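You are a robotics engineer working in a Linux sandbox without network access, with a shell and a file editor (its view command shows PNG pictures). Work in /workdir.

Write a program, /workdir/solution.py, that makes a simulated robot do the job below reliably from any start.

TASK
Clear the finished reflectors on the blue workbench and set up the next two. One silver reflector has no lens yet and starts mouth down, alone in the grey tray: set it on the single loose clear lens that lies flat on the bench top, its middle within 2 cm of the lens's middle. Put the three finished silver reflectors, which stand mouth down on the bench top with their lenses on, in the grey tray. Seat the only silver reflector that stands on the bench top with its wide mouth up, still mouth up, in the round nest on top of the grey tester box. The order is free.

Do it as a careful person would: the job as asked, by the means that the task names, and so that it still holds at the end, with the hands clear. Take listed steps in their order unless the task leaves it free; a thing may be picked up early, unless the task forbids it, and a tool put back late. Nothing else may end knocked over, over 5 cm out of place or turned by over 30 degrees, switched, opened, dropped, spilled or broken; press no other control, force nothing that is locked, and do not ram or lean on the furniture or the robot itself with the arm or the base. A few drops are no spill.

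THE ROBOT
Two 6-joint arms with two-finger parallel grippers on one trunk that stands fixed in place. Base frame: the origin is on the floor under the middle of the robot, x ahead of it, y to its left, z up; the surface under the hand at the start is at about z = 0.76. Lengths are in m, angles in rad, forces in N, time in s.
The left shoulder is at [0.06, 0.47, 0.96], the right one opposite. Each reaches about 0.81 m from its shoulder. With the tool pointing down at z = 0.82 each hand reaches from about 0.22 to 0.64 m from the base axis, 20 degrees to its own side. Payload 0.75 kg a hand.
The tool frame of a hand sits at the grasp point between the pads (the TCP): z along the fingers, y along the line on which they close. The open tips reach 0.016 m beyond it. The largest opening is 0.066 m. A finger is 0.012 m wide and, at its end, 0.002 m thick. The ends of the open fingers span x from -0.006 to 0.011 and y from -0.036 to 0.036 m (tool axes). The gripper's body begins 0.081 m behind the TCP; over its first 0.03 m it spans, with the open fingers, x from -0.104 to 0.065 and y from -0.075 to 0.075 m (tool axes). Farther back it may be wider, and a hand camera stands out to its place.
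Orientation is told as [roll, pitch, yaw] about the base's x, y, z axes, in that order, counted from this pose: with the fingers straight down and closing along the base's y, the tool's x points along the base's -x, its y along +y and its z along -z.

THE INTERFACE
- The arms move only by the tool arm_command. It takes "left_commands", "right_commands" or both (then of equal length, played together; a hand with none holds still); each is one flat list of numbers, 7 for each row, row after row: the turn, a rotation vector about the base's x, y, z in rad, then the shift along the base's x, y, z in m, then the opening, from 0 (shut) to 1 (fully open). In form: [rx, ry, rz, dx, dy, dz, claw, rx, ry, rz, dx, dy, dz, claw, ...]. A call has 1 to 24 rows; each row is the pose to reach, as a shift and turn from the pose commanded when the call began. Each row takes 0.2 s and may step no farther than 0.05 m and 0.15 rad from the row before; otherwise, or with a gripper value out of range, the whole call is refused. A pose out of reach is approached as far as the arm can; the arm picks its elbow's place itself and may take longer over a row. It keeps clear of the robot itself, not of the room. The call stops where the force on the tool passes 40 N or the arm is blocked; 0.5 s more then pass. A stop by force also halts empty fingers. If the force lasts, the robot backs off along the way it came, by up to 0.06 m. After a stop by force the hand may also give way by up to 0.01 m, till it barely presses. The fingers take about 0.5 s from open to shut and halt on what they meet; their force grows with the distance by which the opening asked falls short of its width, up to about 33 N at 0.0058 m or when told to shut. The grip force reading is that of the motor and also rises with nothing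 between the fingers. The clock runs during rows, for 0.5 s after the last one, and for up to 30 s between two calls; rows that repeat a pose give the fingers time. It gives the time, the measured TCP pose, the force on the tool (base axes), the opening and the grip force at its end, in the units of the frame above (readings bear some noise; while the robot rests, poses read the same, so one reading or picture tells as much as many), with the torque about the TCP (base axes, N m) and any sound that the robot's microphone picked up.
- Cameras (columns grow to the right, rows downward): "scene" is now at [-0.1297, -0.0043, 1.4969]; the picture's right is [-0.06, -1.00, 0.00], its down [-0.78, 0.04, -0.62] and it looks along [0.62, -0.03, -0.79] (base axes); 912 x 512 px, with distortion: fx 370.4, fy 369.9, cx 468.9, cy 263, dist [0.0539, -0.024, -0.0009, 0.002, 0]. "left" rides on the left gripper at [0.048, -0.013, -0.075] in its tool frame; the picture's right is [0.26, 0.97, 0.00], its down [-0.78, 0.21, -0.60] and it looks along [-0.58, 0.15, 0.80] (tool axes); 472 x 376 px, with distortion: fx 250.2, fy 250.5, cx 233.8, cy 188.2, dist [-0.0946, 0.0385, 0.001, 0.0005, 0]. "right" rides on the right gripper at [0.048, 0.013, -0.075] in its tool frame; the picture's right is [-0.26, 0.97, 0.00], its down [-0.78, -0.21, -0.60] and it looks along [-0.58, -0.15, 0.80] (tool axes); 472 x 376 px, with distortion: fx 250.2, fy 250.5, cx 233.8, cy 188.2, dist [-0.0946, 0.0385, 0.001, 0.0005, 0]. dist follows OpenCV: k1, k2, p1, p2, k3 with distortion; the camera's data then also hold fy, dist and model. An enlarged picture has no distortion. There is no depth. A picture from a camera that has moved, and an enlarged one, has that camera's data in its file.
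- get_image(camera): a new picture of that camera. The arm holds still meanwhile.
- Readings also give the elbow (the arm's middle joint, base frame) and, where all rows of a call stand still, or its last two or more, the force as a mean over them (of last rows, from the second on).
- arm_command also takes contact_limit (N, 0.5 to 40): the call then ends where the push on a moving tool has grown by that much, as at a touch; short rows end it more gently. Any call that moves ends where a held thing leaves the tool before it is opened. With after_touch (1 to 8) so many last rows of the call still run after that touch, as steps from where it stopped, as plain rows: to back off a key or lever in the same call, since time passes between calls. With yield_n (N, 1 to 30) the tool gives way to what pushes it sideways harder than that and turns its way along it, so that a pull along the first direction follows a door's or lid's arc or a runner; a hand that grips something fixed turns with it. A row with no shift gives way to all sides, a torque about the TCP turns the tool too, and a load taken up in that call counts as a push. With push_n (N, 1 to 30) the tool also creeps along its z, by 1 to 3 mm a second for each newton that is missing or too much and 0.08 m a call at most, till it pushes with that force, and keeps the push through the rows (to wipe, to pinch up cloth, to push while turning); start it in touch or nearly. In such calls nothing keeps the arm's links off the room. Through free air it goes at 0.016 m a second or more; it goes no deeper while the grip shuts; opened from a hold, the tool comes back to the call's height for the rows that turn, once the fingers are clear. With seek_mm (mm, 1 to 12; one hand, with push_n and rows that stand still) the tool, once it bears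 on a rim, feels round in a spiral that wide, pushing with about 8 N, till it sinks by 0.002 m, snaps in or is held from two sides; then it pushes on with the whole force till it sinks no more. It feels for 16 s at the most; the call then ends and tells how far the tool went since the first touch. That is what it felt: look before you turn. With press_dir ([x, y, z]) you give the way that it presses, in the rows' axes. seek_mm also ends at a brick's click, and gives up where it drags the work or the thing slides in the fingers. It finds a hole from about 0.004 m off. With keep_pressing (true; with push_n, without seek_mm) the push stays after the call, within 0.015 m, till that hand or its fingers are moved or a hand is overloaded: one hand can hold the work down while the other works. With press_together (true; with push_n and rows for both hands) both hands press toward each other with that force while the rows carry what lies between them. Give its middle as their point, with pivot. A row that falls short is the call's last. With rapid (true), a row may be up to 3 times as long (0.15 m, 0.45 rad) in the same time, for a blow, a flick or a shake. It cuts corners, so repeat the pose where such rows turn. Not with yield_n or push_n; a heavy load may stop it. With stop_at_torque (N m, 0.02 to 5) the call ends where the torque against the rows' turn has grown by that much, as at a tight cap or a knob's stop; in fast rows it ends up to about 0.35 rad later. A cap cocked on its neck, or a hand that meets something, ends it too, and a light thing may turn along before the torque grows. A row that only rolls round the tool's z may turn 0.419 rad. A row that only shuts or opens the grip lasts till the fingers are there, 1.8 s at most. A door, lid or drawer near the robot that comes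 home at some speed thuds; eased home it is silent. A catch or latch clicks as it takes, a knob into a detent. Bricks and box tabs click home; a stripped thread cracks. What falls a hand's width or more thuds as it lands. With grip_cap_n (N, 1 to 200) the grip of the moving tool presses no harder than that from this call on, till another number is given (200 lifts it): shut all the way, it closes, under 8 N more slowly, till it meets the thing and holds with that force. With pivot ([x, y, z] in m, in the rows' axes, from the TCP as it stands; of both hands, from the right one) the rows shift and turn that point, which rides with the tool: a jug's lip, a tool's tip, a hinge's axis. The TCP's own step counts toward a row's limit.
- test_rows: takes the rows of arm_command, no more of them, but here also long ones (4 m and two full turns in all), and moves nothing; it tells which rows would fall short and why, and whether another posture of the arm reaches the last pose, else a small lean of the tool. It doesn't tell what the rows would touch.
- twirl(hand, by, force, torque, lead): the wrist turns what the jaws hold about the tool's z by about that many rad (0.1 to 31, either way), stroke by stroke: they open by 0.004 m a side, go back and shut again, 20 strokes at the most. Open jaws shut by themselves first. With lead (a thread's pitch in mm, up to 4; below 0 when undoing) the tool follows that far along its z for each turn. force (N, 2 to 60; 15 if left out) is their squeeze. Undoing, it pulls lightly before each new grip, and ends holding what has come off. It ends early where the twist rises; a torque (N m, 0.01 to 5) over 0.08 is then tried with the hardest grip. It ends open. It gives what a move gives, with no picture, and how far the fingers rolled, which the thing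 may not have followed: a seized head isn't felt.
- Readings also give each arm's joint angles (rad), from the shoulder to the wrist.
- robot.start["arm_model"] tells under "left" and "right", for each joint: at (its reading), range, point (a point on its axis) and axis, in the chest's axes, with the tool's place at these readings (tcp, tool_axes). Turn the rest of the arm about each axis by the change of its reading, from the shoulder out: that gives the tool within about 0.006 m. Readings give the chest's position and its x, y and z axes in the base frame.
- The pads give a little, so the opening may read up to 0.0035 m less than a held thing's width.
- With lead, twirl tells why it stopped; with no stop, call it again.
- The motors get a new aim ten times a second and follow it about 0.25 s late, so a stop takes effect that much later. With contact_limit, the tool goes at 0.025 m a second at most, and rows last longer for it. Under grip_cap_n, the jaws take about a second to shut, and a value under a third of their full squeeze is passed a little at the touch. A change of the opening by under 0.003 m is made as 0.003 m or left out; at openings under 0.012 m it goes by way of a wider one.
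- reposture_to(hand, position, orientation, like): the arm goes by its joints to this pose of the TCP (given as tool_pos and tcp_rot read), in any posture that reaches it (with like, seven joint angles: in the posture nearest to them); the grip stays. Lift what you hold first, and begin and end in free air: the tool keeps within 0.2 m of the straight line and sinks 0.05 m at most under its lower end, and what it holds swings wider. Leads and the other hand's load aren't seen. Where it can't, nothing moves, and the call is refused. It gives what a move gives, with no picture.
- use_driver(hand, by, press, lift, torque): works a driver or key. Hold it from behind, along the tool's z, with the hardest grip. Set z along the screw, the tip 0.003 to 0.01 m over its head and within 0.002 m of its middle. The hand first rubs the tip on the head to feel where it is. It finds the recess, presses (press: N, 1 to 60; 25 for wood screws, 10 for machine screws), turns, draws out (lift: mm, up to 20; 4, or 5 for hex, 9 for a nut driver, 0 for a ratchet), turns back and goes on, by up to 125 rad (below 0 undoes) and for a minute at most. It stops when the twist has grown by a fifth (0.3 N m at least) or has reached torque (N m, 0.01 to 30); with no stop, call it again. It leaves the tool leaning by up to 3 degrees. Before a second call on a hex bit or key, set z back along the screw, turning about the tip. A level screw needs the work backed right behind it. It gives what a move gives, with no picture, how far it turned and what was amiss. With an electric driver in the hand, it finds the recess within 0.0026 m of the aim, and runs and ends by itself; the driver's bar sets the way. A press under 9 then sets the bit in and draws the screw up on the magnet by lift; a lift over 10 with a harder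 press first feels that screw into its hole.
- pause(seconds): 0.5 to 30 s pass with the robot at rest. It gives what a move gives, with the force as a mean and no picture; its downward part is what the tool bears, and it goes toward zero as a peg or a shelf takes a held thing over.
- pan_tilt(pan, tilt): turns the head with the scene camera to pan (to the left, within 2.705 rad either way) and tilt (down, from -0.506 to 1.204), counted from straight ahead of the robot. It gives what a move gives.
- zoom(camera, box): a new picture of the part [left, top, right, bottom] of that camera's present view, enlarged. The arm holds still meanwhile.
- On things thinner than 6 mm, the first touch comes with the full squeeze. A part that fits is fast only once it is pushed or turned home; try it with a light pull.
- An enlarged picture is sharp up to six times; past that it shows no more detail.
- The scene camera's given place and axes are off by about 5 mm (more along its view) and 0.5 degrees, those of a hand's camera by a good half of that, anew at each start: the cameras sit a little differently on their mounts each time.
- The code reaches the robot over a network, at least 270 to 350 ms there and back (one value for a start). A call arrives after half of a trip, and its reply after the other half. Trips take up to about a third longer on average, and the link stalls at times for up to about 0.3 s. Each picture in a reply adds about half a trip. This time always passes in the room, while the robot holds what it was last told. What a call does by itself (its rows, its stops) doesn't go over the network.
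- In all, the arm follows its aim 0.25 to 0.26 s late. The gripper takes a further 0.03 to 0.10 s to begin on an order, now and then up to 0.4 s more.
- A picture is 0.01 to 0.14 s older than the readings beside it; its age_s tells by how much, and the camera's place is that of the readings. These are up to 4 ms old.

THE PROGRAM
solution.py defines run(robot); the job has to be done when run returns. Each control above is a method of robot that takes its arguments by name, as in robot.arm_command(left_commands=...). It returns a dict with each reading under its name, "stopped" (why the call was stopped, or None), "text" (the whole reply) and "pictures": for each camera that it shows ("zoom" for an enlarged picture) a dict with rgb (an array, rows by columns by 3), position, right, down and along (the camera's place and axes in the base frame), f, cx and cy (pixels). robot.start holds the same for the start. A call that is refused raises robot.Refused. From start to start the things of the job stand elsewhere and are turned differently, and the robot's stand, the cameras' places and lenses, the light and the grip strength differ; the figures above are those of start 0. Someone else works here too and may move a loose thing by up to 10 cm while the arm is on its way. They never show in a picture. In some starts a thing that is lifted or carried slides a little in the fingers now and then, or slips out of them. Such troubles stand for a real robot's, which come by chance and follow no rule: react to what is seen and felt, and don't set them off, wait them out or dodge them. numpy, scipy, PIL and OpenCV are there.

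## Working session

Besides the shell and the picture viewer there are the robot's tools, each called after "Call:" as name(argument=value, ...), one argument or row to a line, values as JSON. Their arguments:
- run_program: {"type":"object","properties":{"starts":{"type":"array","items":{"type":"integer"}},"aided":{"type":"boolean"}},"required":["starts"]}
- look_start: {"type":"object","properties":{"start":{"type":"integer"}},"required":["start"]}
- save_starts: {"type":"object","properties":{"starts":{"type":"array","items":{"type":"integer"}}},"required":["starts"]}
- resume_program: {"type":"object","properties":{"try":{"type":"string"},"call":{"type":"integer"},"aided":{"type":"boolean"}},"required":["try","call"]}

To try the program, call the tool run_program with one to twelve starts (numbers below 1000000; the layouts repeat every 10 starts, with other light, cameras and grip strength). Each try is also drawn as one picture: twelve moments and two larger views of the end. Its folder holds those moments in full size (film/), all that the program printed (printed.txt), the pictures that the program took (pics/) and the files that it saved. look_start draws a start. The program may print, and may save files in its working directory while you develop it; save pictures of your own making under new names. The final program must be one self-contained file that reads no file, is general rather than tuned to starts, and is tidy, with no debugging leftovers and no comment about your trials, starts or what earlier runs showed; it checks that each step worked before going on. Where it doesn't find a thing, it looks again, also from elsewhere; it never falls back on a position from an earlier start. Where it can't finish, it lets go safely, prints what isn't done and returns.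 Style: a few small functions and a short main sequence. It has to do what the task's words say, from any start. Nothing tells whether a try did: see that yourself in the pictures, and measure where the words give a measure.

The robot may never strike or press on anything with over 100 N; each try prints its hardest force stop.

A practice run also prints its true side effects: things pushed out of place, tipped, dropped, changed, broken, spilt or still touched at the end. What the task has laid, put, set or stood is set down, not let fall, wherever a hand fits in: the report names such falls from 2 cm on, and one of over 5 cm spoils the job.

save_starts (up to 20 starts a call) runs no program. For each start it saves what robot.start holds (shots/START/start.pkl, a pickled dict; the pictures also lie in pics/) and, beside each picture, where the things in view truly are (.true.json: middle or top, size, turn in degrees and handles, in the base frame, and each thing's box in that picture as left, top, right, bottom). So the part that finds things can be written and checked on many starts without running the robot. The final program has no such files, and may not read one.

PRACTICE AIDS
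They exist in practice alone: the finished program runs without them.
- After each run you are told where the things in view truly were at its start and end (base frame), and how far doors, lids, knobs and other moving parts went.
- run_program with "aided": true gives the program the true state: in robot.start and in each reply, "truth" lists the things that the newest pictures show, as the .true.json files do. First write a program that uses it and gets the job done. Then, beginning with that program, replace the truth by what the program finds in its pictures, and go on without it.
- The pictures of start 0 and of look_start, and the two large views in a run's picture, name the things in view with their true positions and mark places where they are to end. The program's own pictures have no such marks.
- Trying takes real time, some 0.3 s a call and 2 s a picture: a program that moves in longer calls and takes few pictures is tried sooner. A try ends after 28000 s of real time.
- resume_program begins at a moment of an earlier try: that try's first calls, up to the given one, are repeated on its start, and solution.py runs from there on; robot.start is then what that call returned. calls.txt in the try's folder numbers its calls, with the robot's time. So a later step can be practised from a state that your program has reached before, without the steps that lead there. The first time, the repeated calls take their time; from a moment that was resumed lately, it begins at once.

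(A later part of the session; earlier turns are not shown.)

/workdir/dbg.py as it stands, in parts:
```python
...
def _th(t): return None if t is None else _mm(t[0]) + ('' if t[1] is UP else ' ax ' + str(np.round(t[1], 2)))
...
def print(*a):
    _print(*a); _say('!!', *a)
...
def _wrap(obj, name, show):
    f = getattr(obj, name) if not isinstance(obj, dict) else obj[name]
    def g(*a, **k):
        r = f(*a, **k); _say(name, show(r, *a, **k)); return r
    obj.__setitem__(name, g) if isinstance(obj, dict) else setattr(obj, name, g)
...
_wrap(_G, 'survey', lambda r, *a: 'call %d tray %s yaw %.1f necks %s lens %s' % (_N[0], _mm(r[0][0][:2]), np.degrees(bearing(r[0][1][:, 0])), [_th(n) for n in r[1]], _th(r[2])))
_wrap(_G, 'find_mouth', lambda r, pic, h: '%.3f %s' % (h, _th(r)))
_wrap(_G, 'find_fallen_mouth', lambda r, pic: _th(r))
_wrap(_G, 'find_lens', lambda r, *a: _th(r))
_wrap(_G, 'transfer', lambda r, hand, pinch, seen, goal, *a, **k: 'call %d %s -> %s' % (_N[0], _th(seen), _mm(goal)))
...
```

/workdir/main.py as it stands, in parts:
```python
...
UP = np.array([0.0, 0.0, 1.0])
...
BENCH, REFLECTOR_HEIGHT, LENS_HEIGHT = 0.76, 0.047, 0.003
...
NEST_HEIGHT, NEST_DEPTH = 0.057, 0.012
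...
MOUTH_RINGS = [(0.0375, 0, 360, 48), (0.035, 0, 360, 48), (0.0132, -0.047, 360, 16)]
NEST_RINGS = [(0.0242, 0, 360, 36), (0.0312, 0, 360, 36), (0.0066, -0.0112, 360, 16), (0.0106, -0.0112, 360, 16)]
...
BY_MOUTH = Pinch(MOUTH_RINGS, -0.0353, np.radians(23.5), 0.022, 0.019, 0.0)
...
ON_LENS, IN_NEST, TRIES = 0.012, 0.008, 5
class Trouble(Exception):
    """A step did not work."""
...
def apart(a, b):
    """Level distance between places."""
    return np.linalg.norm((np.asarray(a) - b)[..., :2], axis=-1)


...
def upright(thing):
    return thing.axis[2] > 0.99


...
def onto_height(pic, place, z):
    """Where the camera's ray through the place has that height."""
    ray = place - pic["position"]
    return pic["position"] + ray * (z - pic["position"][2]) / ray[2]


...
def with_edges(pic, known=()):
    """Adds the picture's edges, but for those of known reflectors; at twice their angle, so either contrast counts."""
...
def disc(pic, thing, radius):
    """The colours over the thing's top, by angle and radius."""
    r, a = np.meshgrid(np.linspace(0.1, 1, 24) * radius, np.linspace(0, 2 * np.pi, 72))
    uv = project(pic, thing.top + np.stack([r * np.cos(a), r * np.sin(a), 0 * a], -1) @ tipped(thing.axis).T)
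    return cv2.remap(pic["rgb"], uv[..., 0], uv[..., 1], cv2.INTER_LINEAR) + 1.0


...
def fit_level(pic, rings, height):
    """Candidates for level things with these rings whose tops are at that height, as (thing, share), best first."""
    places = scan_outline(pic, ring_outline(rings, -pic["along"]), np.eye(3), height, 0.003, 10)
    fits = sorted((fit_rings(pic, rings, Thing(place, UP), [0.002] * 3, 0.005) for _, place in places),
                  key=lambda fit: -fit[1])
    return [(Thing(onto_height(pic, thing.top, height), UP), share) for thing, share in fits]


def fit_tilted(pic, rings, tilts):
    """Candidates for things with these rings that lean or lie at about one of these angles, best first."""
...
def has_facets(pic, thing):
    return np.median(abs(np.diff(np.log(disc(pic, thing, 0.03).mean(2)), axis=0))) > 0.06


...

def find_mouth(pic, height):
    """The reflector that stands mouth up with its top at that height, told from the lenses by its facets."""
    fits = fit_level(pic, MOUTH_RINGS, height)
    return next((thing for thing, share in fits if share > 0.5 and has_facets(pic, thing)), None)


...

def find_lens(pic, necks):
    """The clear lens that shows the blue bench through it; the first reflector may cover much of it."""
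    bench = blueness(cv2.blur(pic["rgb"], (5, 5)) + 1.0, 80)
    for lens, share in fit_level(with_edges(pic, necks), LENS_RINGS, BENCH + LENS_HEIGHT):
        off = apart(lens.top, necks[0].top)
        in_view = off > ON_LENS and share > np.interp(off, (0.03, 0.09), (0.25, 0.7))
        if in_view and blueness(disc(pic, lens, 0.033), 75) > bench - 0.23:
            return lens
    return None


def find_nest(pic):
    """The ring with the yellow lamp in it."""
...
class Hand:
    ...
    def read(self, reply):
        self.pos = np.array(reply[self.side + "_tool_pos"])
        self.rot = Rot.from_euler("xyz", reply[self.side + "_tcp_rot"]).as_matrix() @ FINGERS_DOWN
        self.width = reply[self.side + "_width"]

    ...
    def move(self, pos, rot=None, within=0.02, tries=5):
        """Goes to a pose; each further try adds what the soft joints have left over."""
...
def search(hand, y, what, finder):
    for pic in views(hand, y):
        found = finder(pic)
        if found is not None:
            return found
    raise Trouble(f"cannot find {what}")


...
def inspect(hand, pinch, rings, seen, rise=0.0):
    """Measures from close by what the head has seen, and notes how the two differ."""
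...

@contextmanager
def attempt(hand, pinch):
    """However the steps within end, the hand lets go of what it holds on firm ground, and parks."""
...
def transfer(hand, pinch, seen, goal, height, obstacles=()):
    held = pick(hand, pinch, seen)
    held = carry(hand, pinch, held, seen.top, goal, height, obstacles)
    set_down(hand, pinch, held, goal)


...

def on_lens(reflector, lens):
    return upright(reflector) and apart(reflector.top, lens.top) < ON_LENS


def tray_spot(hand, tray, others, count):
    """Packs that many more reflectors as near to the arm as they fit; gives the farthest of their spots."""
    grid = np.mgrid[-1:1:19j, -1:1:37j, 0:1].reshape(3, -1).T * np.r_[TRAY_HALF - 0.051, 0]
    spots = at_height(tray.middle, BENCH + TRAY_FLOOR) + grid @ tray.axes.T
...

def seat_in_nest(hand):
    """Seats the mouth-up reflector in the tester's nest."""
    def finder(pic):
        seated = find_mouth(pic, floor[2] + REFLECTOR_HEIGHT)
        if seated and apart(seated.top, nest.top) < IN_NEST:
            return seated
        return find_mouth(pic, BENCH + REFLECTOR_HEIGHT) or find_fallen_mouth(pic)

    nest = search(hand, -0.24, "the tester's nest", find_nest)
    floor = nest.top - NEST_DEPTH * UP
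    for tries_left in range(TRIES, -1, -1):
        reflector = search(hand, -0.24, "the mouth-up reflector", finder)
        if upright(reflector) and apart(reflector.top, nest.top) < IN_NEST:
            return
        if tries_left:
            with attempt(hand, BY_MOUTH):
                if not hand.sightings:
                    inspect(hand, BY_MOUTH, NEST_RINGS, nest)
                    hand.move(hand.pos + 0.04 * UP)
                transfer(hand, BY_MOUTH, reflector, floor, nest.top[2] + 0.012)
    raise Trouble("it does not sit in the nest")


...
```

View /workdir/v/a.png

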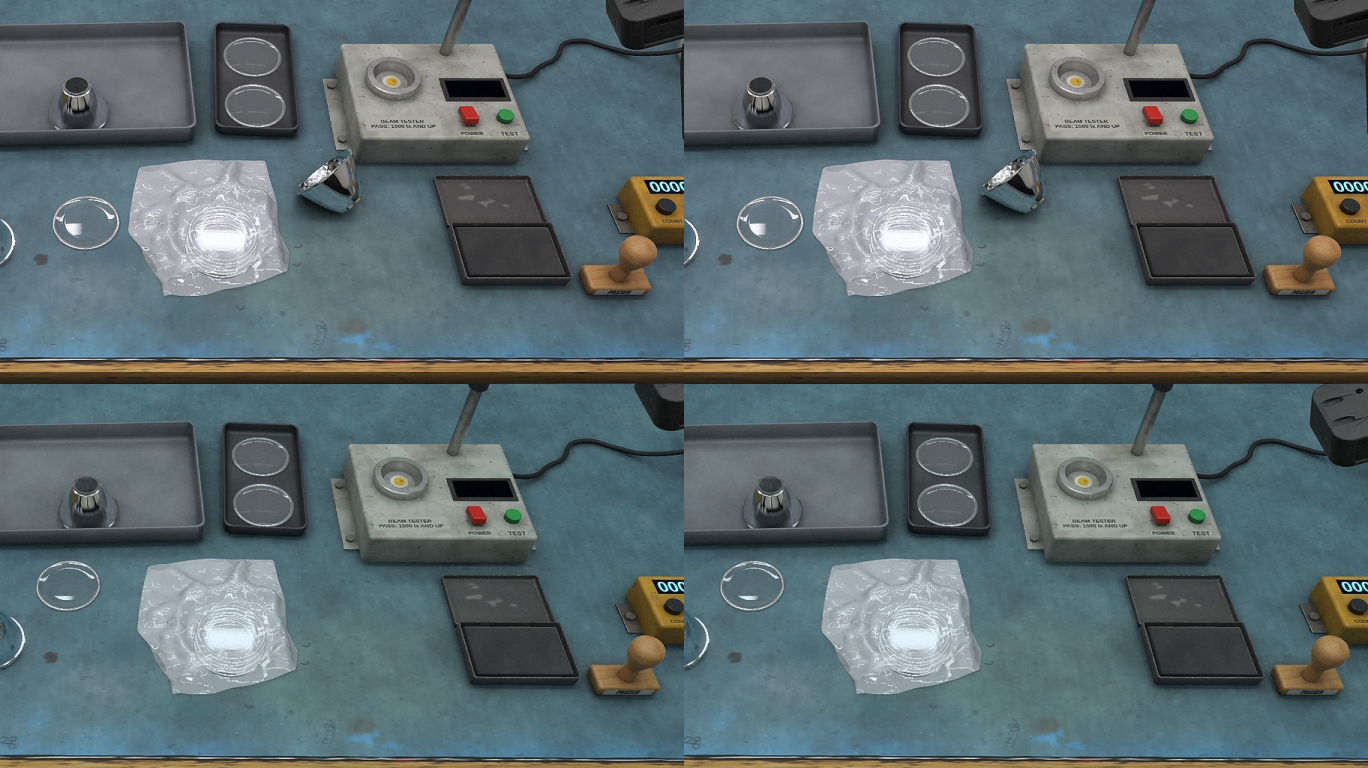

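```bash
cd /workdir && cat > t11.py <<'EOF'
import pickle,glob,sys,numpy as np, main as M
from multiprocessing import Pool
def fac(pic,t):
    d=M.disc(pic,t,.03).mean(2)
    return np.median(abs(np.diff(np.log(d),axis=0))), np.median(abs(np.diff(np.log(d+30),axis=0)))
def job(d):
    SC,_=pickle.load(open(d+'/scenes.pkl','rb')); out=[d[5:]]
    R=[p for p in SC if M.onto_height(p,p['position']+p['along']+p['right']*(p['rgb'].shape[1]/2-p['cx'])/p['f']+p['down']*(p['rgb'].shape[0]/2-p['cy'])/p['f'],.76)[1]<0]
    for p,h in ((R[0],.807),(R[-1],.852),(R[-1],.807)):
        pic=M.with_edges(p); c=[(t,s,*fac(pic,t)) for t,s in M.fit_level(pic,M.MOUTH_RINGS,h)]
        c=[x for x in c if x[2]>.045][:2]
        out.append('| '+' '.join(f'({t.top[0]*1e3:.0f},{t.top[1]*1e3:.0f} s{s:.2f} f{a:.2f}/{b:.2f})' for t,s,a,b in c))
    return ' '.join(out)
if __name__=='__main__':
    with Pool(2) as P:
        for o in P.imap(job,sys.argv[1:]): print(o,flush=True)
EOF
python3 t11.py runs/009_* runs/010_* runs/011_* runs/012_* runs/013_*
```

```text
009_start0 | (417,-265 s0.88 f0.08/0.07) (393,49 s0.74 f0.05/0.03) | (605,-305 s0.74 f0.09/0.07) (366,44 s0.58 f0.06/0.04) | (393,49 s0.74 f0.06/0.03) (653,-325 s0.66 f0.09/0.07)
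009_start2 | (460,-273 s0.89 f0.14/0.12) (314,59 s0.73 f0.05/0.03) | (597,-301 s0.77 f0.13/0.11) (288,54 s0.61 f0.05/0.03) | (314,59 s0.72 f0.05/0.03) (649,-321 s0.67 f0.14/0.11)
009_start3 | (422,-245 s0.83 f0.09/0.08) (399,52 s0.73 f0.05/0.03) | (598,-317 s0.78 f0.11/0.09) (374,49 s0.58 f0.05/0.03) | (399,52 s0.73 f0.05/0.03) (647,-337 s0.66 f0.10/0.08)
009_start4 | (363,-245 s0.96 f0.10/0.08) (410,61 s0.65 f0.05/0.03) | (592,-302 s0.75 f0.11/0.09) (493,146 s0.59 f0.06/0.03) | (410,61 s0.65 f0.05/0.03) (537,151 s0.64 f0.06/0.04)
010_start5 | (380,-274 s0.95 f0.11/0.10) (585,-401 s0.46 f0.06/0.02) | (586,-303 s0.71 f0.10/0.08) (507,-375 s0.57 f0.05/0.02) | (634,-326 s0.66 f0.09/0.08) (533,57 s0.56 f0.06/0.04)
010_start6 | (441,-227 s0.80 f0.09/0.08) (528,59 s0.68 f0.06/0.04) | (581,-311 s0.77 f0.10/0.08) (379,45 s0.53 f0.05/0.04) | (628,-332 s0.71 f0.10/0.08) (529,59 s0.68 f0.06/0.04)
010_start7 | (443,-274 s0.86 f0.13/0.11) (422,75 s0.65 f0.06/0.04) | (581,-310 s0.73 f0.14/0.11) (488,136 s0.57 f0.08/0.05) | (422,75 s0.64 f0.06/0.03) (630,-328 s0.63 f0.14/0.12)
010_start8 | (475,-228 s0.86 f0.15/0.13) (425,52 s0.65 f0.05/0.03) | (595,-309 s0.74 f0.13/0.11) (517,-383 s0.55 f0.05/0.02) | (643,-329 s0.69 f0.14/0.11) (425,52 s0.65 f0.05/0.03)
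010_start9 | (317,-269 s0.92 f0.16/0.14) (357,55 s0.75 f0.05/0.03) | (585,-309 s0.74 f0.14/0.12) (335,50 s0.58 f0.05/0.03) | (361,54 s0.74 f0.05/0.03) (537,62 s0.68 f0.08/0.05)
011_start1039 | (312,-266 s0.89 f0.14/0.12) (525,71 s0.67 f0.08/0.05) | (581,-302 s0.75 f0.13/0.11) (327,54 s0.59 f0.05/0.03) | (348,61 s0.72 f0.05/0.03) (628,-319 s0.67 f0.14/0.11)
011_start112 | (450,-279 s0.84 f0.14/0.12) (307,60 s0.70 f0.05/0.03) | (587,-310 s0.81 f0.14/0.12) (281,56 s0.62 f0.05/0.04) | (307,60 s0.70 f0.05/0.03) (634,-331 s0.66 f0.13/0.11)
011_start2454 | (369,-250 s0.93 f0.12/0.10) (545,62 s0.64 f0.05/0.04) | (599,-308 s0.76 f0.11/0.09) (378,51 s0.60 f0.05/0.03) | (413,58 s0.72 f0.05/0.03) (646,-330 s0.64 f0.12/0.10)
011_start30016 | (461,-224 s0.79 f0.12/0.10) (422,52 s0.68 f0.05/0.03) | (602,-307 s0.71 f0.11/0.09) (391,50 s0.53 f0.05/0.03) | (422,52 s0.68 f0.05/0.03) (550,62 s0.65 f0.06/0.04)
011_start47 | (462,-259 s0.86 f0.11/0.10) (436,89 s0.66 f0.06/0.04) | (602,-297 s0.72 f0.12/0.10) (522,-370 s0.55 f0.06/0.03) | (436,89 s0.66 f0.06/0.04) (653,-316 s0.64 f0.12/0.10)
011_start583 | (410,-238 s0.89 f0.15/0.12) (390,53 s0.65 f0.05/0.03) | (582,-307 s0.77 f0.15/0.12) (364,51 s0.60 f0.05/0.03) | (632,-328 s0.70 f0.14/0.11) (390,53 s0.64 f0.05/0.03)
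012_start62 | (464,-273 s0.84 f0.14/0.12) (570,-402 s0.51 f0.08/0.03) | (602,-303 s0.72 f0.13/0.11) (522,-374 s0.56 f0.06/0.03) | (651,-327 s0.62 f0.13/0.10) (570,-402 s0.50 f0.07/0.03)
012_start700 | (407,-257 s0.89 f0.14/0.12) (545,74 s0.60 f0.06/0.04) | (591,-296 s0.77 f0.14/0.12) (510,-368 s0.54 f0.06/0.02) | (637,-317 s0.63 f0.14/0.11) (545,74 s0.60 f0.07/0.05)
012_start7311 | (421,-252 s0.89 f0.13/0.11) | (585,-310 s0.78 f0.13/0.11) (508,-381 s0.55 f0.06/0.02) | (632,-331 s0.63 f0.13/0.11)
012_start90905 | (388,-275 s0.95 f0.08/0.07) | (592,-306 s0.82 f0.08/0.06) (515,-378 s0.55 f0.05/0.02) | (644,-326 s0.72 f0.08/0.06)
013_start10 | (418,-263 s0.89 f0.14/0.12) | (524,-376 s0.54 f0.06/0.03) (559,-374 s0.50 f0.08/0.02) | 
013_start11 | (416,-251 s0.88 f0.16/0.13) (548,-406 s0.54 f0.08/0.03) | (502,-379 s0.53 f0.07/0.03) (535,-376 s0.52 f0.07/0.03) | (530,56 s0.62 f0.06/0.04) (549,-406 s0.53 f0.08/0.03)
013_start12 | (452,-271 s0.84 f0.11/0.09) (556,-398 s0.55 f0.06/0.02) | (585,-299 s0.72 f0.10/0.08) (509,-371 s0.55 f0.05/0.02) | (634,-318 s0.66 f0.10/0.08) (556,-399 s0.54 f0.05/0.02)
013_start13 | (423,-236 s0.90 f0.12/0.10) | (601,-307 s0.78 f0.14/0.11) (521,-380 s0.57 f0.07/0.03) | (649,-328 s0.60 f0.13/0.11) (569,-409 s0.52 f0.09/0.03)
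```

```bash
cd /workdir && cat > t12.py <<'EOF'
import pickle,glob,sys,numpy as np, main as M
from multiprocessing import Pool
def job(d):
    SC,_=pickle.load(open(d+'/scenes.pkl','rb')); out=[]
    R=[p for p in SC if M.onto_height(p,p['position']+p['along']+p['right']*(p['rgb'].shape[1]/2-p['cx'])/p['f']+p['down']*(p['rgb'].shape[0]/2-p['cy'])/p['f'],.76)[1]<0]
    for k,(p,h) in enumerate(((R[0],.807),(R[-1],.852))):
        pic=M.with_edges(p)
        for t,s in M.fit_level(pic,M.MOUTH_RINGS,h):
            true=(k==0 and -.3<t.top[1]<-.2 and t.top[0]<.5 and s>.75) or (k==1 and M.apart(t.top,np.array([.59,-.305,0]))<.025 and s>.68)
            out.append((d,k,true,s,t.top,M.disc(pic,t,.03),np.median(p['rgb'].mean(2))))
    return out
if __name__=='__main__':
    with Pool(2) as P: pickle.dump(sum(P.map(job,sys.argv[1:]),[]),open('cands.pkl','wb'))
EOF
python3 t12.py runs/009_* runs/010_* runs/011_* runs/012_* runs/013_*; cat > t13.py <<'EOF'
import pickle,numpy as np
C=pickle.load(open('cands.pkl','rb'))
def lag(d,n,off): g=np.log(d.mean(2)+off); return abs(g-np.roll(g,n,0))
F={'l1':lambda d,m:np.median(lag(d,1,0)),'l1o':lambda d,m:np.median(lag(d,1,30)),'l2o':lambda d,m:np.median(lag(d,2,30)),'l3o':lambda d,m:np.median(lag(d,3,30)),
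'l2o_q30':lambda d,m:np.percentile(lag(d,2,30),30),'l2o_outer':lambda d,m:np.median(lag(d,2,30)[:,12:]),'l2m':lambda d,m:np.median(abs(d.mean(2)-np.roll(d.mean(2),2,0)))/m,
'l2m_q30':lambda d,m:np.percentile(abs(d.mean(2)-np.roll(d.mean(2),2,0)),30)/m,'l2m_outer':lambda d,m:np.median(abs(d.mean(2)-np.roll(d.mean(2),2,0))[:,12:])/m,
'l1m':lambda d,m:np.median(abs(d.mean(2)-np.roll(d.mean(2),1,0)))/m,'bright':lambda d,m:np.median(d.mean(2))/m}
print(sum(c[2] for c in C),len(C))
for n,f in F.items():
    t=sorted(f(c[5],c[6]) for c in C if c[2]); fl=sorted([(f(c[5],c[6]),c[3],*np.round(c[4][:2],2)) for c in C if not c[2] and c[3]>.55],reverse=True)
    print(f'{n:10} true',np.round(t[:3],3),'false',[tuple(np.round(x,2).tolist()) for x in fl[:3]],'ratio %.2f'%(t[0]/fl[0][0]))
EOF
python3 t13.py
```

```text
44 460
l1         true [0.075 0.081 0.082] false [(0.08, 0.63, 0.53, 0.15), (0.08, 0.68, 0.54, 0.06), (0.08, 0.67, 0.53, 0.07)] ratio 0.98
l1o        true [0.063 0.068 0.072] false [(0.05, 0.68, 0.54, 0.06), (0.05, 0.67, 0.53, 0.07), (0.05, 0.63, 0.53, 0.15)] ratio 1.21
l2o        true [0.095 0.103 0.105] false [(0.1, 0.67, 0.53, 0.07), (0.1, 0.68, 0.54, 0.06), (0.09, 0.6, 0.55, 0.07)] ratio 1.00
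l3o        true [0.111 0.116 0.124] false [(0.13, 0.67, 0.53, 0.07), (0.13, 0.6, 0.55, 0.07), (0.12, 0.68, 0.54, 0.06)] ratio 0.84
l2o_q30    true [0.05  0.052 0.054] false [(0.04, 0.67, 0.53, 0.07), (0.04, 0.63, 0.53, 0.15), (0.04, 0.6, 0.55, 0.08)] ratio 1.19
l2o_outer  true [0.109 0.115 0.121] false [(0.11, 0.67, 0.53, 0.07), (0.1, 0.68, 0.54, 0.06), (0.1, 0.68, 0.53, 0.06)] ratio 0.99
l2m        true [0.163 0.181 0.184] false [(0.1, 0.68, 0.54, 0.06), (0.09, 0.63, 0.53, 0.15), (0.09, 0.67, 0.53, 0.07)] ratio 1.70
l2m_q30    true [0.082 0.092 0.097] false [(0.04, 0.6, 0.55, 0.08), (0.04, 0.63, 0.53, 0.15), (0.04, 0.67, 0.53, 0.07)] ratio 2.11
l2m_outer  true [0.189 0.201 0.205] false [(0.13, 0.62, 0.36, -0.09), (0.12, 0.68, 0.54, 0.06), (0.11, 0.67, 0.53, 0.07)] ratio 1.49
l1m        true [0.105 0.119 0.125] false [(0.05, 0.68, 0.54, 0.06), (0.05, 0.63, 0.53, 0.15), (0.05, 0.57, 0.49, 0.14)] ratio 2.19
bright     true [1.216 1.222 1.226] false [(2.19, 0.62, 0.36, -0.09), (1.41, 0.7, 0.52, -0.4), (1.4, 0.59, 0.48, -0.38)] ratio 0.55
```

```bash
cd /workdir && python3 - <<'EOF'
s=open('main.py').read()
def rep(a,b):
    global s
    assert s.count(a)==1,(a,s.count(a)); s=s.replace(a,b)
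rep('''    return np.median(abs(np.diff(np.log(disc(pic, thing, 0.03).mean(2)), axis=0))) > 0.06''',
'''    return np.median(abs(np.diff(disc(pic, thing, 0.03).mean(2), axis=0))) > 0.07 * np.median(pic["rgb"].mean(2))''')
a=s.index('def find_mouth('); b=s.index('def find_lens(')
s=s[:a]+'''def find_mouth(pic, nest):
    """The reflector with its mouth up, told from the lenses by its facets: seated, standing elsewhere or fallen."""
    heights = (nest.top[2] - NEST_DEPTH + REFLECTOR_HEIGHT, BENCH + REFLECTOR_HEIGHT)
    level = [fit for height in heights for fit in fit_level(pic, MOUTH_RINGS, height)]
    for thing, share in sorted(level, key=lambda fit: (not in_nest(fit[0], nest), -fit[1])):
        if share > (0.55 if in_nest(thing, nest) else 0.7) and has_facets(pic, thing):
            return thing
    fallen = fit_tilted(pic, MOUTH_RINGS, (0, 30, 64))
    return next((thing for thing, share in fallen if share > 0.6 and has_facets(pic, thing)), None)


'''+s[b:]
rep('''def on_lens(reflector, lens):
    return upright(reflector) and apart(reflector.top, lens.top) < ON_LENS
''','''def on_lens(reflector, lens):
    return upright(reflector) and apart(reflector.top, lens.top) < ON_LENS


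def in_nest(reflector, nest):
    return upright(reflector) and apart(reflector.top, nest.top) < IN_NEST
''')
a=s.index('def seat_in_nest('); b=s.index('@contextmanager\ndef reported')
s=s[:a]+'''def seat_in_nest(hand):
    """Seats the mouth-up reflector in the tester's nest."""
    nest = search(hand, -0.24, "the tester's nest", find_nest)
    for tries_left in range(TRIES, -1, -1):
        reflector = search(hand, -0.24, "the mouth-up reflector", lambda pic: find_mouth(pic, nest))
        if in_nest(reflector, nest):
            return
        if tries_left:
            with attempt(hand, BY_MOUTH):
                if not hand.sightings:
                    inspect(hand, BY_MOUTH, NEST_RINGS, nest)
                    hand.move(hand.pos + 0.04 * UP)
                transfer(hand, BY_MOUTH, reflector, nest.top - NEST_DEPTH * UP, nest.top[2] + 0.012)
    raise Trouble("it does not sit in the nest")


'''+s[b:]
open('main.py','w').write(s)
d=open('dbg.py').read()
d=d.replace("_wrap(_G, 'find_mouth', lambda r, pic, h: '%.3f %s' % (h, _th(r)))\n_wrap(_G, 'find_fallen_mouth', lambda r, pic: _th(r))\n","_wrap(_G, 'find_mouth', lambda r, pic, h: _th(r))\n")
open('dbg.py','w').write(d)
EOF
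cat > t14.py <<'EOF'
import pickle,glob,sys,numpy as np, main as M
from multiprocessing import Pool
def job(d):
    SC,_=pickle.load(open(d+'/scenes.pkl','rb')); out=[d[5:]]
    R=[p for p in SC if M.onto_height(p,p['position']+p['along']+p['right']*(p['rgb'].shape[1]/2-p['cx'])/p['f']+p['down']*(p['rgb'].shape[0]/2-p['cy'])/p['f'],.76)[1]<0]
    nest=M.find_nest(M.with_edges(R[0]))
    for p in (R[0],R[-1]):
        t=M.find_mouth(M.with_edges(p),nest); out.append('None' if t is None else f'{np.round(t.top*1e3)} {np.round(t.axis,2)} {M.in_nest(t,nest)}')
    return ' '.join(out)
if __name__=='__main__':
    with Pool(2) as P:
        for o in P.imap(job,sys.argv[1:]): print(o,flush=True)
EOF
python3 t14.py runs/009_start0 runs/010_start[58] runs/011_start30016 runs/012_start90905 runs/013_*; cat main.py dbg.py > solution.py; python3 -c "import solution"
```

```text
009_start0 [ 381. -248.  852.] [0. 0. 1.] False [ 605. -305.  852.] [0. 0. 1.] True
010_start5 [ 380. -274.  807.] [0. 0. 1.] False [ 586. -303.  852.] [0. 0. 1.] True
010_start8 [ 475. -228.  807.] [0. 0. 1.] False [ 595. -309.  852.] [0. 0. 1.] True
011_start30016 [ 461. -224.  807.] [0. 0. 1.] False [ 602. -307.  852.] [0. 0. 1.] True
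012_start90905 [ 388. -275.  807.] [0. 0. 1.] False [ 592. -306.  852.] [0. 0. 1.] True
013_start10 [ 418. -263.  807.] [0. 0. 1.] False None
013_start11 [ 416. -251.  807.] [0. 0. 1.] False None
013_start12 [ 452. -271.  807.] [0. 0. 1.] False [ 585. -299.  852.] [0. 0. 1.] True
013_start13 [ 423. -236.  807.] [0. 0. 1.] False [ 601. -307.  852.] [0. 0. 1.] True
```

```bash
cd /workdir && python3 - <<'EOF'
s=open('main.py').read()
a=s.index('def find_mouth('); b=s.index('def find_lens(')
s=s[:a]+'''def find_mouth(pic, nest):
    """The reflector with its mouth up, told from the lenses by its facets: at the nest, on the bench or fallen."""
    for fit, how, least, within in ((fit_level, nest.top[2] - NEST_DEPTH + REFLECTOR_HEIGHT, 0.55, 0.04),
                                    (fit_level, BENCH + REFLECTOR_HEIGHT, 0.68, np.inf),
                                    (fit_tilted, (0, 30, 64), 0.6, np.inf)):
        for thing, share in fit(pic, MOUTH_RINGS, how):
            if share > least and apart(thing.top, nest.top) < within and has_facets(pic, thing):
                return thing
    return None


'''+s[b:]
open('main.py','w').write(s)
EOF
python3 t14.py runs/009_start[02] runs/010_start5; cat main.py dbg.py > solution.py; python3 -c "import solution"; cp main.py main_v6.py
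```

```text
009_start0 [ 417. -265.  807.] [0. 0. 1.] False [ 605. -305.  852.] [0. 0. 1.] True
009_start2 [ 460. -273.  807.] [0. 0. 1.] False [ 597. -301.  852.] [0. 0. 1.] True
010_start5 [ 380. -274.  807.] [0. 0. 1.] False [ 586. -303.  852.] [0. 0. 1.] True
```

Call:
run_program(
  starts=[20,131,242,353,464,575,686,797,808,919,5023,6148],
)

```text
start 20: the program ran to its end; ended at 384 s after 307 calls; force stops 0; side effects: none; picture: runs/014_start20/film.png
truly, at the start (base frame, m): reflector middle [0.578, 0.067, 0.787], turned -61.0 degrees; unbagged clear lens middle [0.415, 0.052, 0.761], turned -88.0 degrees; finished reflector middle [0.385, 0.165, 0.786], turned -90.0 degrees; grey work tray top [0.62, 0.07, 0.764], turned -88.0 degrees; finished reflector middle [0.45, 0.255, 0.786], turned -50.0 degrees; finished reflector middle [0.345, 0.265, 0.786], turned -10.0 degrees; reflector middle [0.407, -0.267, 0.783], turned -97.0 degrees; tester nest top [0.59, -0.305, 0.805], turned -90.0 degrees; clear lens middle [0.385, 0.165, 0.761], turned -90.0 degrees; clear lens middle [0.345, 0.265, 0.761], turned -10.0 degrees; bagged clear lens middle [0.391, -0.095, 0.774], turned -5.0 degrees; bagged clear lens middle [0.388, -0.096, 0.772], turned -22.0 degrees; bagged clear lens middle [0.386, -0.093, 0.769], turned -39.0 degrees; bagged clear lens middle [0.383, -0.095, 0.767], turned -56.0 degrees; bagged clear lens middle [0.381, -0.092, 0.764], turned -73.0 degrees; clear lens middle [0.45, 0.255, 0.761], turned -50.0 degrees
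truly, at the end (base frame, m): reflector middle [0.414, 0.047, 0.786], turned -29.0 degrees; unbagged clear lens middle [0.415, 0.052, 0.761], turned -88.0 degrees; finished reflector middle [0.574, 0.064, 0.79], turned -155.0 degrees; grey work tray top [0.62, 0.069, 0.764], turned -88.0 degrees; finished reflector middle [0.663, 0.152, 0.79], turned -107.0 degrees; finished reflector middle [0.572, 0.152, 0.79], turned -83.0 degrees; reflector middle [0.589, -0.304, 0.828], turned -82.0 degrees; tester nest top [0.59, -0.305, 0.805], turned -90.0 degrees; front flap of the packing carton middle [0.397, 0.448, 0.899], turned to 35.0 degrees (shut -90.0, open 120.0); rubber stamp middle [0.335, -0.495, 0.799], turned -90.0 degrees; felt polishing stick middle [0.29, 0.437, 0.77], turned -88.0 degrees; ink pad middle [0.405, -0.395, 0.768], turned -90.0 degrees; count button middle [0.408, -0.562, 0.799], slid to -0.0 (shut 0.0, open 0.003); right flap of the packing carton middle [0.566, 0.36, 0.905], turned to 30.0 degrees (shut -90.0, open 120.0); sponge middle [0.325, 0.57, 0.771]; left flap of the packing carton middle [0.535, 0.576, 0.907], turned to 25.0 degrees (shut -90.0, open 120.0)
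truly, parts that move: front flap of the packing carton turns from -90 (shut) to 120 (open) degrees: 35 at the start, 35 to 35 on the way, 35 at the end; right flap of the packing carton turns from -90 (shut) to 120 (open) degrees: 30 at the start, 30 to 30 on the way, 30 at the end; count button slides from 0 (shut) to 3 (open) mm: -0 at the start, -0 to -0 on the way, -0 at the end; power switch turns from -12 (shut) to 12 (open) degrees: -12 at the start, -12 to -12 on the way, -12 at the end; test button slides from 0 (shut) to 3 (open) mm: -0 at the start, -0 to -0 on the way, -0 at the end; sensor arm turns from 0 (shut) to 120 (open) degrees: 120 at the start, 120 to 120 on the way, 120 at the end; back flap of the packing carton turns from -90 (shut) to 120 (open) degrees: 20 at the start, 20 to 20 on the way, 20 at the end; reset button slides from 0 (shut) to 3 (open) mm: -0 at the start, -0 to -0 on the way, -0 at the end

start 131: the program ran to its end; ended at 371 s after 297 calls; force stops 0; side effects: none; picture: runs/014_start131/film.png
truly, at the start (base frame, m): reflector middle [0.578, 0.067, 0.787], turned -61.0 degrees; unbagged clear lens middle [0.465, 0.085, 0.761], turned -90.0 degrees; finished reflector middle [0.385, 0.165, 0.786], turned -90.0 degrees; grey work tray top [0.62, 0.07, 0.764], turned -88.0 degrees; finished reflector middle [0.45, 0.255, 0.786], turned -50.0 degrees; finished reflector middle [0.345, 0.265, 0.786], turned -10.0 degrees; reflector middle [0.424, -0.249, 0.783], turned -76.0 degrees; tester nest top [0.59, -0.305, 0.805], turned -90.0 degrees; right flap of the packing carton middle [0.565, 0.36, 0.905], turned to 30.0 degrees (shut -90.0, open 120.0); bagged clear lens middle [0.391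, -0.095, 0.774], turned -5.0 degrees; bagged clear lens middle [0.388, -0.096, 0.772], turned -22.0 degrees; clear lens middle [0.45, 0.255, 0.761], turned -50.0 degrees; bagged clear lens middle [0.386, -0.093, 0.769], turned -39.0 degrees; front flap of the packing carton middle [0.397, 0.449, 0.899], turned to 35.0 degrees (shut -90.0, open 120.0); bagged clear lens middle [0.383, -0.095, 0.767], turned -56.0 degrees; clear lens middle [0.385, 0.165, 0.761], turned -90.0 degrees
truly, at the end (base frame, m): reflector middle [0.468, 0.081, 0.786], turned -34.0 degrees; unbagged clear lens middle [0.466, 0.085, 0.761], turned -90.0 degrees; finished reflector middle [0.576, 0.066, 0.79], turned -152.0 degrees; grey work tray top [0.619, 0.07, 0.764], turned -88.0 degrees; finished reflector middle [0.659, 0.156, 0.79], turned -108.0 degrees; finished reflector middle [0.576, 0.151, 0.79], turned -81.0 degrees; reflector middle [0.589, -0.305, 0.828], turned -67.0 degrees; tester nest top [0.59, -0.305, 0.805], turned -90.0 degrees; front flap of the packing carton middle [0.397, 0.449, 0.899], turned to 35.0 degrees (shut -90.0, open 120.0); rubber stamp middle [0.335, -0.495, 0.799], turned -90.0 degrees; felt polishing stick middle [0.29, 0.437, 0.77], turned -88.0 degrees; ink pad middle [0.405, -0.395, 0.768], turned -90.0 degrees; count button middle [0.408, -0.562, 0.799], slid to -0.0 (shut 0.0, open 0.003); right flap of the packing carton middle [0.565, 0.36, 0.905], turned to 30.0 degrees (shut -90.0, open 120.0); sponge middle [0.325, 0.57, 0.771]; left flap of the packing carton middle [0.535, 0.576, 0.907], turned to 25.0 degrees (shut -90.0, open 120.0)
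truly, parts that move: right flap of the packing carton turns from -90 (shut) to 120 (open) degrees: 30 at the start, 30 to 30 on the way, 30 at the end; front flap of the packing carton turns from -90 (shut) to 120 (open) degrees: 35 at the start, 35 to 35 on the way, 35 at the end; count button slides from 0 (shut) to 3 (open) mm: -0 at the start, -0 to -0 on the way, -0 at the end; power switch turns from -12 (shut) to 12 (open) degrees: -12 at the start, -12 to -12 on the way, -12 at the end; test button slides from 0 (shut) to 3 (open) mm: -0 at the start, -0 to -0 on the way, -0 at the end; sensor arm turns from 0 (shut) to 120 (open) degrees: 120 at the start, 120 to 120 on the way, 120 at the end; left flap of the packing carton turns from -90 (shut) to 120 (open) degrees: 25 at the start, 25 to 25 on the way, 25 at the end; back flap of the packing carton turns from -90 (shut) to 120 (open) degrees: 20 at the start, 20 to 20 on the way, 20 at the end

start 242: the program ran to its end; ended at 389 s after 300 calls; force stops 0; side effects: none; picture: runs/014_start242/film.png
truly, at the start (base frame, m): reflector middle [0.578, 0.067, 0.787], turned -61.0 degrees; unbagged clear lens middle [0.338, 0.066, 0.761], turned 70.0 degrees; finished reflector middle [0.385, 0.165, 0.786], turned -90.0 degrees; grey work tray top [0.62, 0.07, 0.764], turned -88.0 degrees; finished reflector middle [0.45, 0.255, 0.786], turned -50.0 degrees; finished reflector middle [0.345, 0.265, 0.786], turned -10.0 degrees; reflector middle [0.454, -0.277, 0.783], turned 164.0 degrees; tester nest top [0.59, -0.305, 0.805], turned -90.0 degrees; bagged clear lens middle [0.391, -0.095, 0.774], turned -5.0 degrees; bagged clear lens middle [0.388, -0.096, 0.772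], turned -22.0 degrees; bagged clear lens middle [0.386, -0.093, 0.769], turned -39.0 degrees; bagged clear lens middle [0.383, -0.095, 0.767], turned -56.0 degrees; bagged clear lens middle [0.381, -0.092, 0.764], turned -73.0 degrees; bagged clear lens middle [0.379, -0.093, 0.762], turned -90.0 degrees; lens bag middle [0.404, -0.084, 0.77]; clear lens middle [0.385, 0.165, 0.761], turned -90.0 degrees
truly, at the end (base frame, m): reflector middle [0.335, 0.065, 0.786], turned -11.0 degrees; unbagged clear lens middle [0.338, 0.066, 0.761], turned 71.0 degrees; finished reflector middle [0.569, 0.067, 0.79], turned -159.0 degrees; grey work tray top [0.619, 0.071, 0.764], turned -88.0 degrees; finished reflector middle [0.656, 0.158, 0.79], turned -106.0 degrees; finished reflector middle [0.565, 0.155, 0.79], turned -81.0 degrees; reflector middle [0.591, -0.306, 0.828], turned 167.0 degrees; tester nest top [0.59, -0.305, 0.805], turned -90.0 degrees; front flap of the packing carton middle [0.397, 0.448, 0.899], turned to 35.0 degrees (shut -90.0, open 120.0); rubber stamp middle [0.335, -0.495, 0.799], turned -90.0 degrees; felt polishing stick middle [0.29, 0.437, 0.77], turned -88.0 degrees; ink pad middle [0.405, -0.395, 0.768], turned -90.0 degrees; right flap of the packing carton middle [0.566, 0.36, 0.905], turned to 30.0 degrees (shut -90.0, open 120.0); count button middle [0.408, -0.562, 0.799], slid to -0.0 (shut 0.0, open 0.003); sponge middle [0.325, 0.57, 0.771]; left flap of the packing carton middle [0.535, 0.576, 0.907], turned to 25.0 degrees (shut -90.0, open 120.0)
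truly, parts that move: front flap of the packing carton turns from -90 (shut) to 120 (open) degrees: 35 at the start, 35 to 35 on the way, 35 at the end; right flap of the packing carton turns from -90 (shut) to 120 (open) degrees: 30 at the start, 30 to 30 on the way, 30 at the end; count button slides from 0 (shut) to 3 (open) mm: -0 at the start, -0 to -0 on the way, -0 at the end; power switch turns from -12 (shut) to 12 (open) degrees: -12 at the start, -12 to -12 on the way, -12 at the end; test button slides from 0 (shut) to 3 (open) mm: -0 at the start, -0 to -0 on the way, -0 at the end; sensor arm turns from 0 (shut) to 120 (open) degrees: 120 at the start, 120 to 120 on the way, 120 at the end; left flap of the packing carton turns from -90 (shut) to 120 (open) degrees: 25 at the start, 25 to 25 on the way, 25 at the end; back flap of the packing carton turns from -90 (shut) to 120 (open) degrees: 20 at the start, 20 to 20 on the way, 20 at the end

start 353: the program ran to its end; ended at 391 s after 298 calls; force stops 0; side effects: none; picture: runs/014_start353/film.png
truly, at the start (base frame, m): reflector middle [0.578, 0.067, 0.787], turned -61.0 degrees; unbagged clear lens middle [0.429, 0.064, 0.761], turned 90.0 degrees; finished reflector middle [0.385, 0.165, 0.786], turned -90.0 degrees; grey work tray top [0.62, 0.07, 0.764], turned -88.0 degrees; finished reflector middle [0.45, 0.255, 0.786], turned -50.0 degrees; finished reflector middle [0.345, 0.265, 0.786], turned -10.0 degrees; reflector middle [0.417, -0.235, 0.783], turned 160.0 degrees; tester nest top [0.59, -0.305, 0.805], turned -90.0 degrees; bagged clear lens middle [0.391, -0.095, 0.774], turned -5.0 degrees; bagged clear lens middle [0.388, -0.096, 0.772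], turned -22.0 degrees; bagged clear lens middle [0.386, -0.093, 0.769], turned -39.0 degrees; bagged clear lens middle [0.383, -0.095, 0.767], turned -56.0 degrees; bagged clear lens middle [0.381, -0.092, 0.764], turned -73.0 degrees; bagged clear lens middle [0.379, -0.093, 0.762], turned -90.0 degrees; lens bag middle [0.404, -0.084, 0.77]; clear lens middle [0.385, 0.165, 0.761], turned -90.0 degrees
truly, at the end (base frame, m): reflector middle [0.43, 0.065, 0.786], turned -30.0 degrees; unbagged clear lens middle [0.429, 0.064, 0.761], turned 90.0 degrees; finished reflector middle [0.577, 0.064, 0.79], turned -157.0 degrees; grey work tray top [0.618, 0.07, 0.764], turned -88.0 degrees; finished reflector middle [0.653, 0.159, 0.79], turned -106.0 degrees; finished reflector middle [0.57, 0.155, 0.79], turned -84.0 degrees; reflector middle [0.591, -0.306, 0.828], turned 159.0 degrees; tester nest top [0.59, -0.305, 0.805], turned -90.0 degrees; front flap of the packing carton middle [0.397, 0.448, 0.899], turned to 35.0 degrees (shut -90.0, open 120.0); rubber stamp middle [0.335, -0.495, 0.799], turned -90.0 degrees; felt polishing stick middle [0.29, 0.437, 0.77], turned -88.0 degrees; ink pad middle [0.405, -0.395, 0.768], turned -90.0 degrees; count button middle [0.408, -0.562, 0.799], slid to -0.0 (shut 0.0, open 0.003); right flap of the packing carton middle [0.566, 0.36, 0.905], turned to 30.0 degrees (shut -90.0, open 120.0); sponge middle [0.325, 0.57, 0.771]; reset button middle [0.408, -0.598, 0.799], slid to -0.0 (shut 0.0, open 0.003)
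truly, parts that move: front flap of the packing carton turns from -90 (shut) to 120 (open) degrees: 35 at the start, 35 to 35 on the way, 35 at the end; right flap of the packing carton turns from -90 (shut) to 120 (open) degrees: 30 at the start, 30 to 30 on the way, 30 at the end; count button slides from 0 (shut) to 3 (open) mm: -0 at the start, -0 to -0 on the way, -0 at the end; power switch turns from -12 (shut) to 12 (open) degrees: -12 at the start, -12 to -12 on the way, -12 at the end; test button slides from 0 (shut) to 3 (open) mm: -0 at the start, -0 to -0 on the way, -0 at the end; sensor arm turns from 0 (shut) to 120 (open) degrees: 120 at the start, 120 to 120 on the way, 120 at the end; left flap of the packing carton turns from -90 (shut) to 120 (open) degrees: 25 at the start, 25 to 25 on the way, 25 at the end; reset button slides from 0 (shut) to 3 (open) mm: -0 at the start, -0 to -0 on the way, -0 at the end

start 464: the program ran to its end; ended at 389 s after 311 calls; force stops 0; side effects: none; picture: runs/014_start464/film.png
truly, at the start (base frame, m): reflector middle [0.578, 0.067, 0.787], turned -61.0 degrees; unbagged clear lens middle [0.44, 0.063, 0.761], turned 67.0 degrees; finished reflector middle [0.385, 0.165, 0.786], turned -90.0 degrees; grey work tray top [0.62, 0.07, 0.764], turned -88.0 degrees; finished reflector middle [0.45, 0.255, 0.786], turned -50.0 degrees; finished reflector middle [0.345, 0.265, 0.786], turned -10.0 degrees; reflector middle [0.363, -0.249, 0.783], turned 51.0 degrees; tester nest top [0.59, -0.305, 0.805], turned -90.0 degrees; front flap of the packing carton middle [0.397, 0.448, 0.899], turned to 35.0 degrees (shut -90.0, open 120.0); right flap of the packing carton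 middle [0.566, 0.36, 0.905], turned to 30.0 degrees (shut -90.0, open 120.0); clear lens middle [0.345, 0.265, 0.761], turned -10.0 degrees; clear lens middle [0.45, 0.255, 0.761], turned -50.0 degrees; clear lens middle [0.385, 0.165, 0.761], turned -90.0 degrees; bagged clear lens middle [0.391, -0.095, 0.774], turned -5.0 degrees; bagged clear lens middle [0.388, -0.096, 0.772], turned -22.0 degrees; bagged clear lens middle [0.386, -0.093, 0.769], turned -39.0 degrees
truly, at the end (base frame, m): reflector middle [0.445, 0.064, 0.786], turned -34.0 degrees; unbagged clear lens middle [0.44, 0.062, 0.761], turned 67.0 degrees; finished reflector middle [0.575, 0.069, 0.79], turned -146.0 degrees; grey work tray top [0.619, 0.07, 0.764], turned -88.0 degrees; finished reflector middle [0.659, 0.158, 0.79], turned -106.0 degrees; finished reflector middle [0.572, 0.157, 0.79], turned -82.0 degrees; reflector middle [0.592, -0.305, 0.828], turned 50.0 degrees; tester nest top [0.59, -0.305, 0.805], turned -90.0 degrees; front flap of the packing carton middle [0.397, 0.448, 0.899], turned to 35.0 degrees (shut -90.0, open 120.0); rubber stamp middle [0.335, -0.495, 0.799], turned -90.0 degrees; felt polishing stick middle [0.29, 0.437, 0.77], turned -88.0 degrees; ink pad middle [0.405, -0.395, 0.768], turned -90.0 degrees; count button middle [0.408, -0.562, 0.799], slid to -0.0 (shut 0.0, open 0.003); right flap of the packing carton middle [0.566, 0.36, 0.905], turned to 30.0 degrees (shut -90.0, open 120.0); reset button middle [0.408, -0.598, 0.799], slid to -0.0 (shut 0.0, open 0.003); sponge middle [0.325, 0.57, 0.771]
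truly, parts that move: front flap of the packing carton turns from -90 (shut) to 120 (open) degrees: 35 at the start, 35 to 35 on the way, 35 at the end; right flap of the packing carton turns from -90 (shut) to 120 (open) degrees: 30 at the start, 30 to 30 on the way, 30 at the end; count button slides from 0 (shut) to 3 (open) mm: -0 at the start, -0 to -0 on the way, -0 at the end; power switch turns from -12 (shut) to 12 (open) degrees: -12 at the start, -12 to -12 on the way, -12 at the end; test button slides from 0 (shut) to 3 (open) mm: -0 at the start, -0 to -0 on the way, -0 at the end; sensor arm turns from 0 (shut) to 120 (open) degrees: 120 at the start, 120 to 120 on the way, 120 at the end; reset button slides from 0 (shut) to 3 (open) mm: -0 at the start, -0 to -0 on the way, -0 at the end; back flap of the packing carton turns from -90 (shut) to 120 (open) degrees: 20 at the start, 20 to 20 on the way, 20 at the end

start 575: the program ran to its end; ended at 374 s after 299 calls; force stops 0; side effects: none; picture: runs/014_start575/film.png
truly, at the start (base frame, m): reflector middle [0.578, 0.067, 0.787], turned -61.0 degrees; unbagged clear lens middle [0.465, 0.085, 0.761], turned -90.0 degrees; finished reflector middle [0.385, 0.165, 0.786], turned -90.0 degrees; grey work tray top [0.62, 0.07, 0.764], turned -88.0 degrees; finished reflector middle [0.45, 0.255, 0.786], turned -50.0 degrees; finished reflector middle [0.345, 0.265, 0.786], turned -10.0 degrees; reflector middle [0.383, -0.274, 0.783], turned 81.0 degrees; tester nest top [0.59, -0.305, 0.805], turned -90.0 degrees; bagged clear lens middle [0.391, -0.095, 0.774], turned -5.0 degrees; bagged clear lens middle [0.388, -0.096, 0.772], turned -22.0 degrees; bagged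 clear lens middle [0.386, -0.093, 0.769], turned -39.0 degrees; bagged clear lens middle [0.383, -0.095, 0.767], turned -56.0 degrees; bagged clear lens middle [0.381, -0.092, 0.764], turned -73.0 degrees; bagged clear lens middle [0.379, -0.093, 0.762], turned -90.0 degrees; lens bag middle [0.404, -0.084, 0.77]; clear lens middle [0.385, 0.165, 0.761], turned -90.0 degrees
truly, at the end (base frame, m): reflector middle [0.463, 0.086, 0.786], turned -30.0 degrees; unbagged clear lens middle [0.465, 0.085, 0.761], turned -90.0 degrees; finished reflector middle [0.572, 0.068, 0.79], turned -154.0 degrees; grey work tray top [0.618, 0.07, 0.764], turned -88.0 degrees; finished reflector middle [0.659, 0.154, 0.79], turned -107.0 degrees; finished reflector middle [0.568, 0.155, 0.79], turned -83.0 degrees; reflector middle [0.591, -0.304, 0.828], turned 89.0 degrees; tester nest top [0.59, -0.305, 0.805], turned -90.0 degrees; front flap of the packing carton middle [0.397, 0.448, 0.899], turned to 35.0 degrees (shut -90.0, open 120.0); rubber stamp middle [0.335, -0.495, 0.799], turned -90.0 degrees; felt polishing stick middle [0.29, 0.437, 0.77], turned -88.0 degrees; ink pad middle [0.405, -0.395, 0.768], turned -90.0 degrees; count button middle [0.408, -0.562, 0.799], slid to -0.0 (shut 0.0, open 0.003); right flap of the packing carton middle [0.566, 0.36, 0.905], turned to 30.0 degrees (shut -90.0, open 120.0); sponge middle [0.325, 0.57, 0.771]; reset button middle [0.408, -0.598, 0.799], slid to -0.0 (shut 0.0, open 0.003)
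truly, parts that move: front flap of the packing carton turns from -90 (shut) to 120 (open) degrees: 35 at the start, 35 to 35 on the way, 35 at the end; right flap of the packing carton turns from -90 (shut) to 120 (open) degrees: 30 at the start, 30 to 30 on the way, 30 at the end; count button slides from 0 (shut) to 3 (open) mm: -0 at the start, -0 to -0 on the way, -0 at the end; power switch turns from -12 (shut) to 12 (open) degrees: -12 at the start, -12 to -12 on the way, -12 at the end; test button slides from 0 (shut) to 3 (open) mm: -0 at the start, -0 to -0 on the way, -0 at the end; sensor arm turns from 0 (shut) to 120 (open) degrees: 120 at the start, 120 to 120 on the way, 120 at the end; left flap of the packing carton turns from -90 (shut) to 120 (open) degrees: 25 at the start, 25 to 25 on the way, 25 at the end; reset button slides from 0 (shut) to 3 (open) mm: -0 at the start, -0 to -0 on the way, -0 at the end

start 686: the program ran to its end; ended at 378 s after 301 calls; force stops 0; side effects: none; picture: runs/014_start686/film.png
truly, at the start (base frame, m): reflector middle [0.578, 0.067, 0.787], turned -61.0 degrees; unbagged clear lens middle [0.446, 0.057, 0.761], turned 155.0 degrees; finished reflector middle [0.385, 0.165, 0.786], turned -90.0 degrees; grey work tray top [0.62, 0.07, 0.764], turned -88.0 degrees; finished reflector middle [0.45, 0.255, 0.786], turned -50.0 degrees; finished reflector middle [0.345, 0.265, 0.786], turned -10.0 degrees; reflector middle [0.45, -0.221, 0.783], turned -99.0 degrees; tester nest top [0.59, -0.305, 0.805], turned -90.0 degrees; right flap of the packing carton middle [0.565, 0.36, 0.905], turned to 30.0 degrees (shut -90.0, open 120.0); front flap of the packing carton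 middle [0.397, 0.449, 0.899], turned to 35.0 degrees (shut -90.0, open 120.0); clear lens middle [0.45, 0.255, 0.761], turned -50.0 degrees; clear lens middle [0.345, 0.265, 0.761], turned -10.0 degrees; clear lens middle [0.385, 0.165, 0.761], turned -90.0 degrees; bagged clear lens middle [0.391, -0.095, 0.774], turned -5.0 degrees; bagged clear lens middle [0.388, -0.096, 0.772], turned -22.0 degrees; bagged clear lens middle [0.386, -0.093, 0.769], turned -39.0 degrees
truly, at the end (base frame, m): reflector middle [0.449, 0.058, 0.786], turned -37.0 degrees; unbagged clear lens middle [0.446, 0.057, 0.761], turned 155.0 degrees; finished reflector middle [0.571, 0.069, 0.79], turned -152.0 degrees; grey work tray top [0.619, 0.071, 0.764], turned -88.0 degrees; finished reflector middle [0.657, 0.16, 0.79], turned -106.0 degrees; finished reflector middle [0.568, 0.158, 0.79], turned -78.0 degrees; reflector middle [0.59, -0.305, 0.828], turned -100.0 degrees; tester nest top [0.59, -0.305, 0.805], turned -90.0 degrees; front flap of the packing carton middle [0.397, 0.449, 0.899], turned to 35.0 degrees (shut -90.0, open 120.0); rubber stamp middle [0.335, -0.495, 0.799], turned -90.0 degrees; felt polishing stick middle [0.29, 0.437, 0.77], turned -88.0 degrees; ink pad middle [0.405, -0.395, 0.768], turned -90.0 degrees; count button middle [0.408, -0.562, 0.799], slid to -0.0 (shut 0.0, open 0.003); right flap of the packing carton middle [0.565, 0.36, 0.905], turned to 30.0 degrees (shut -90.0, open 120.0); reset button middle [0.408, -0.598, 0.799], slid to -0.0 (shut 0.0, open 0.003); sponge middle [0.325, 0.57, 0.771]
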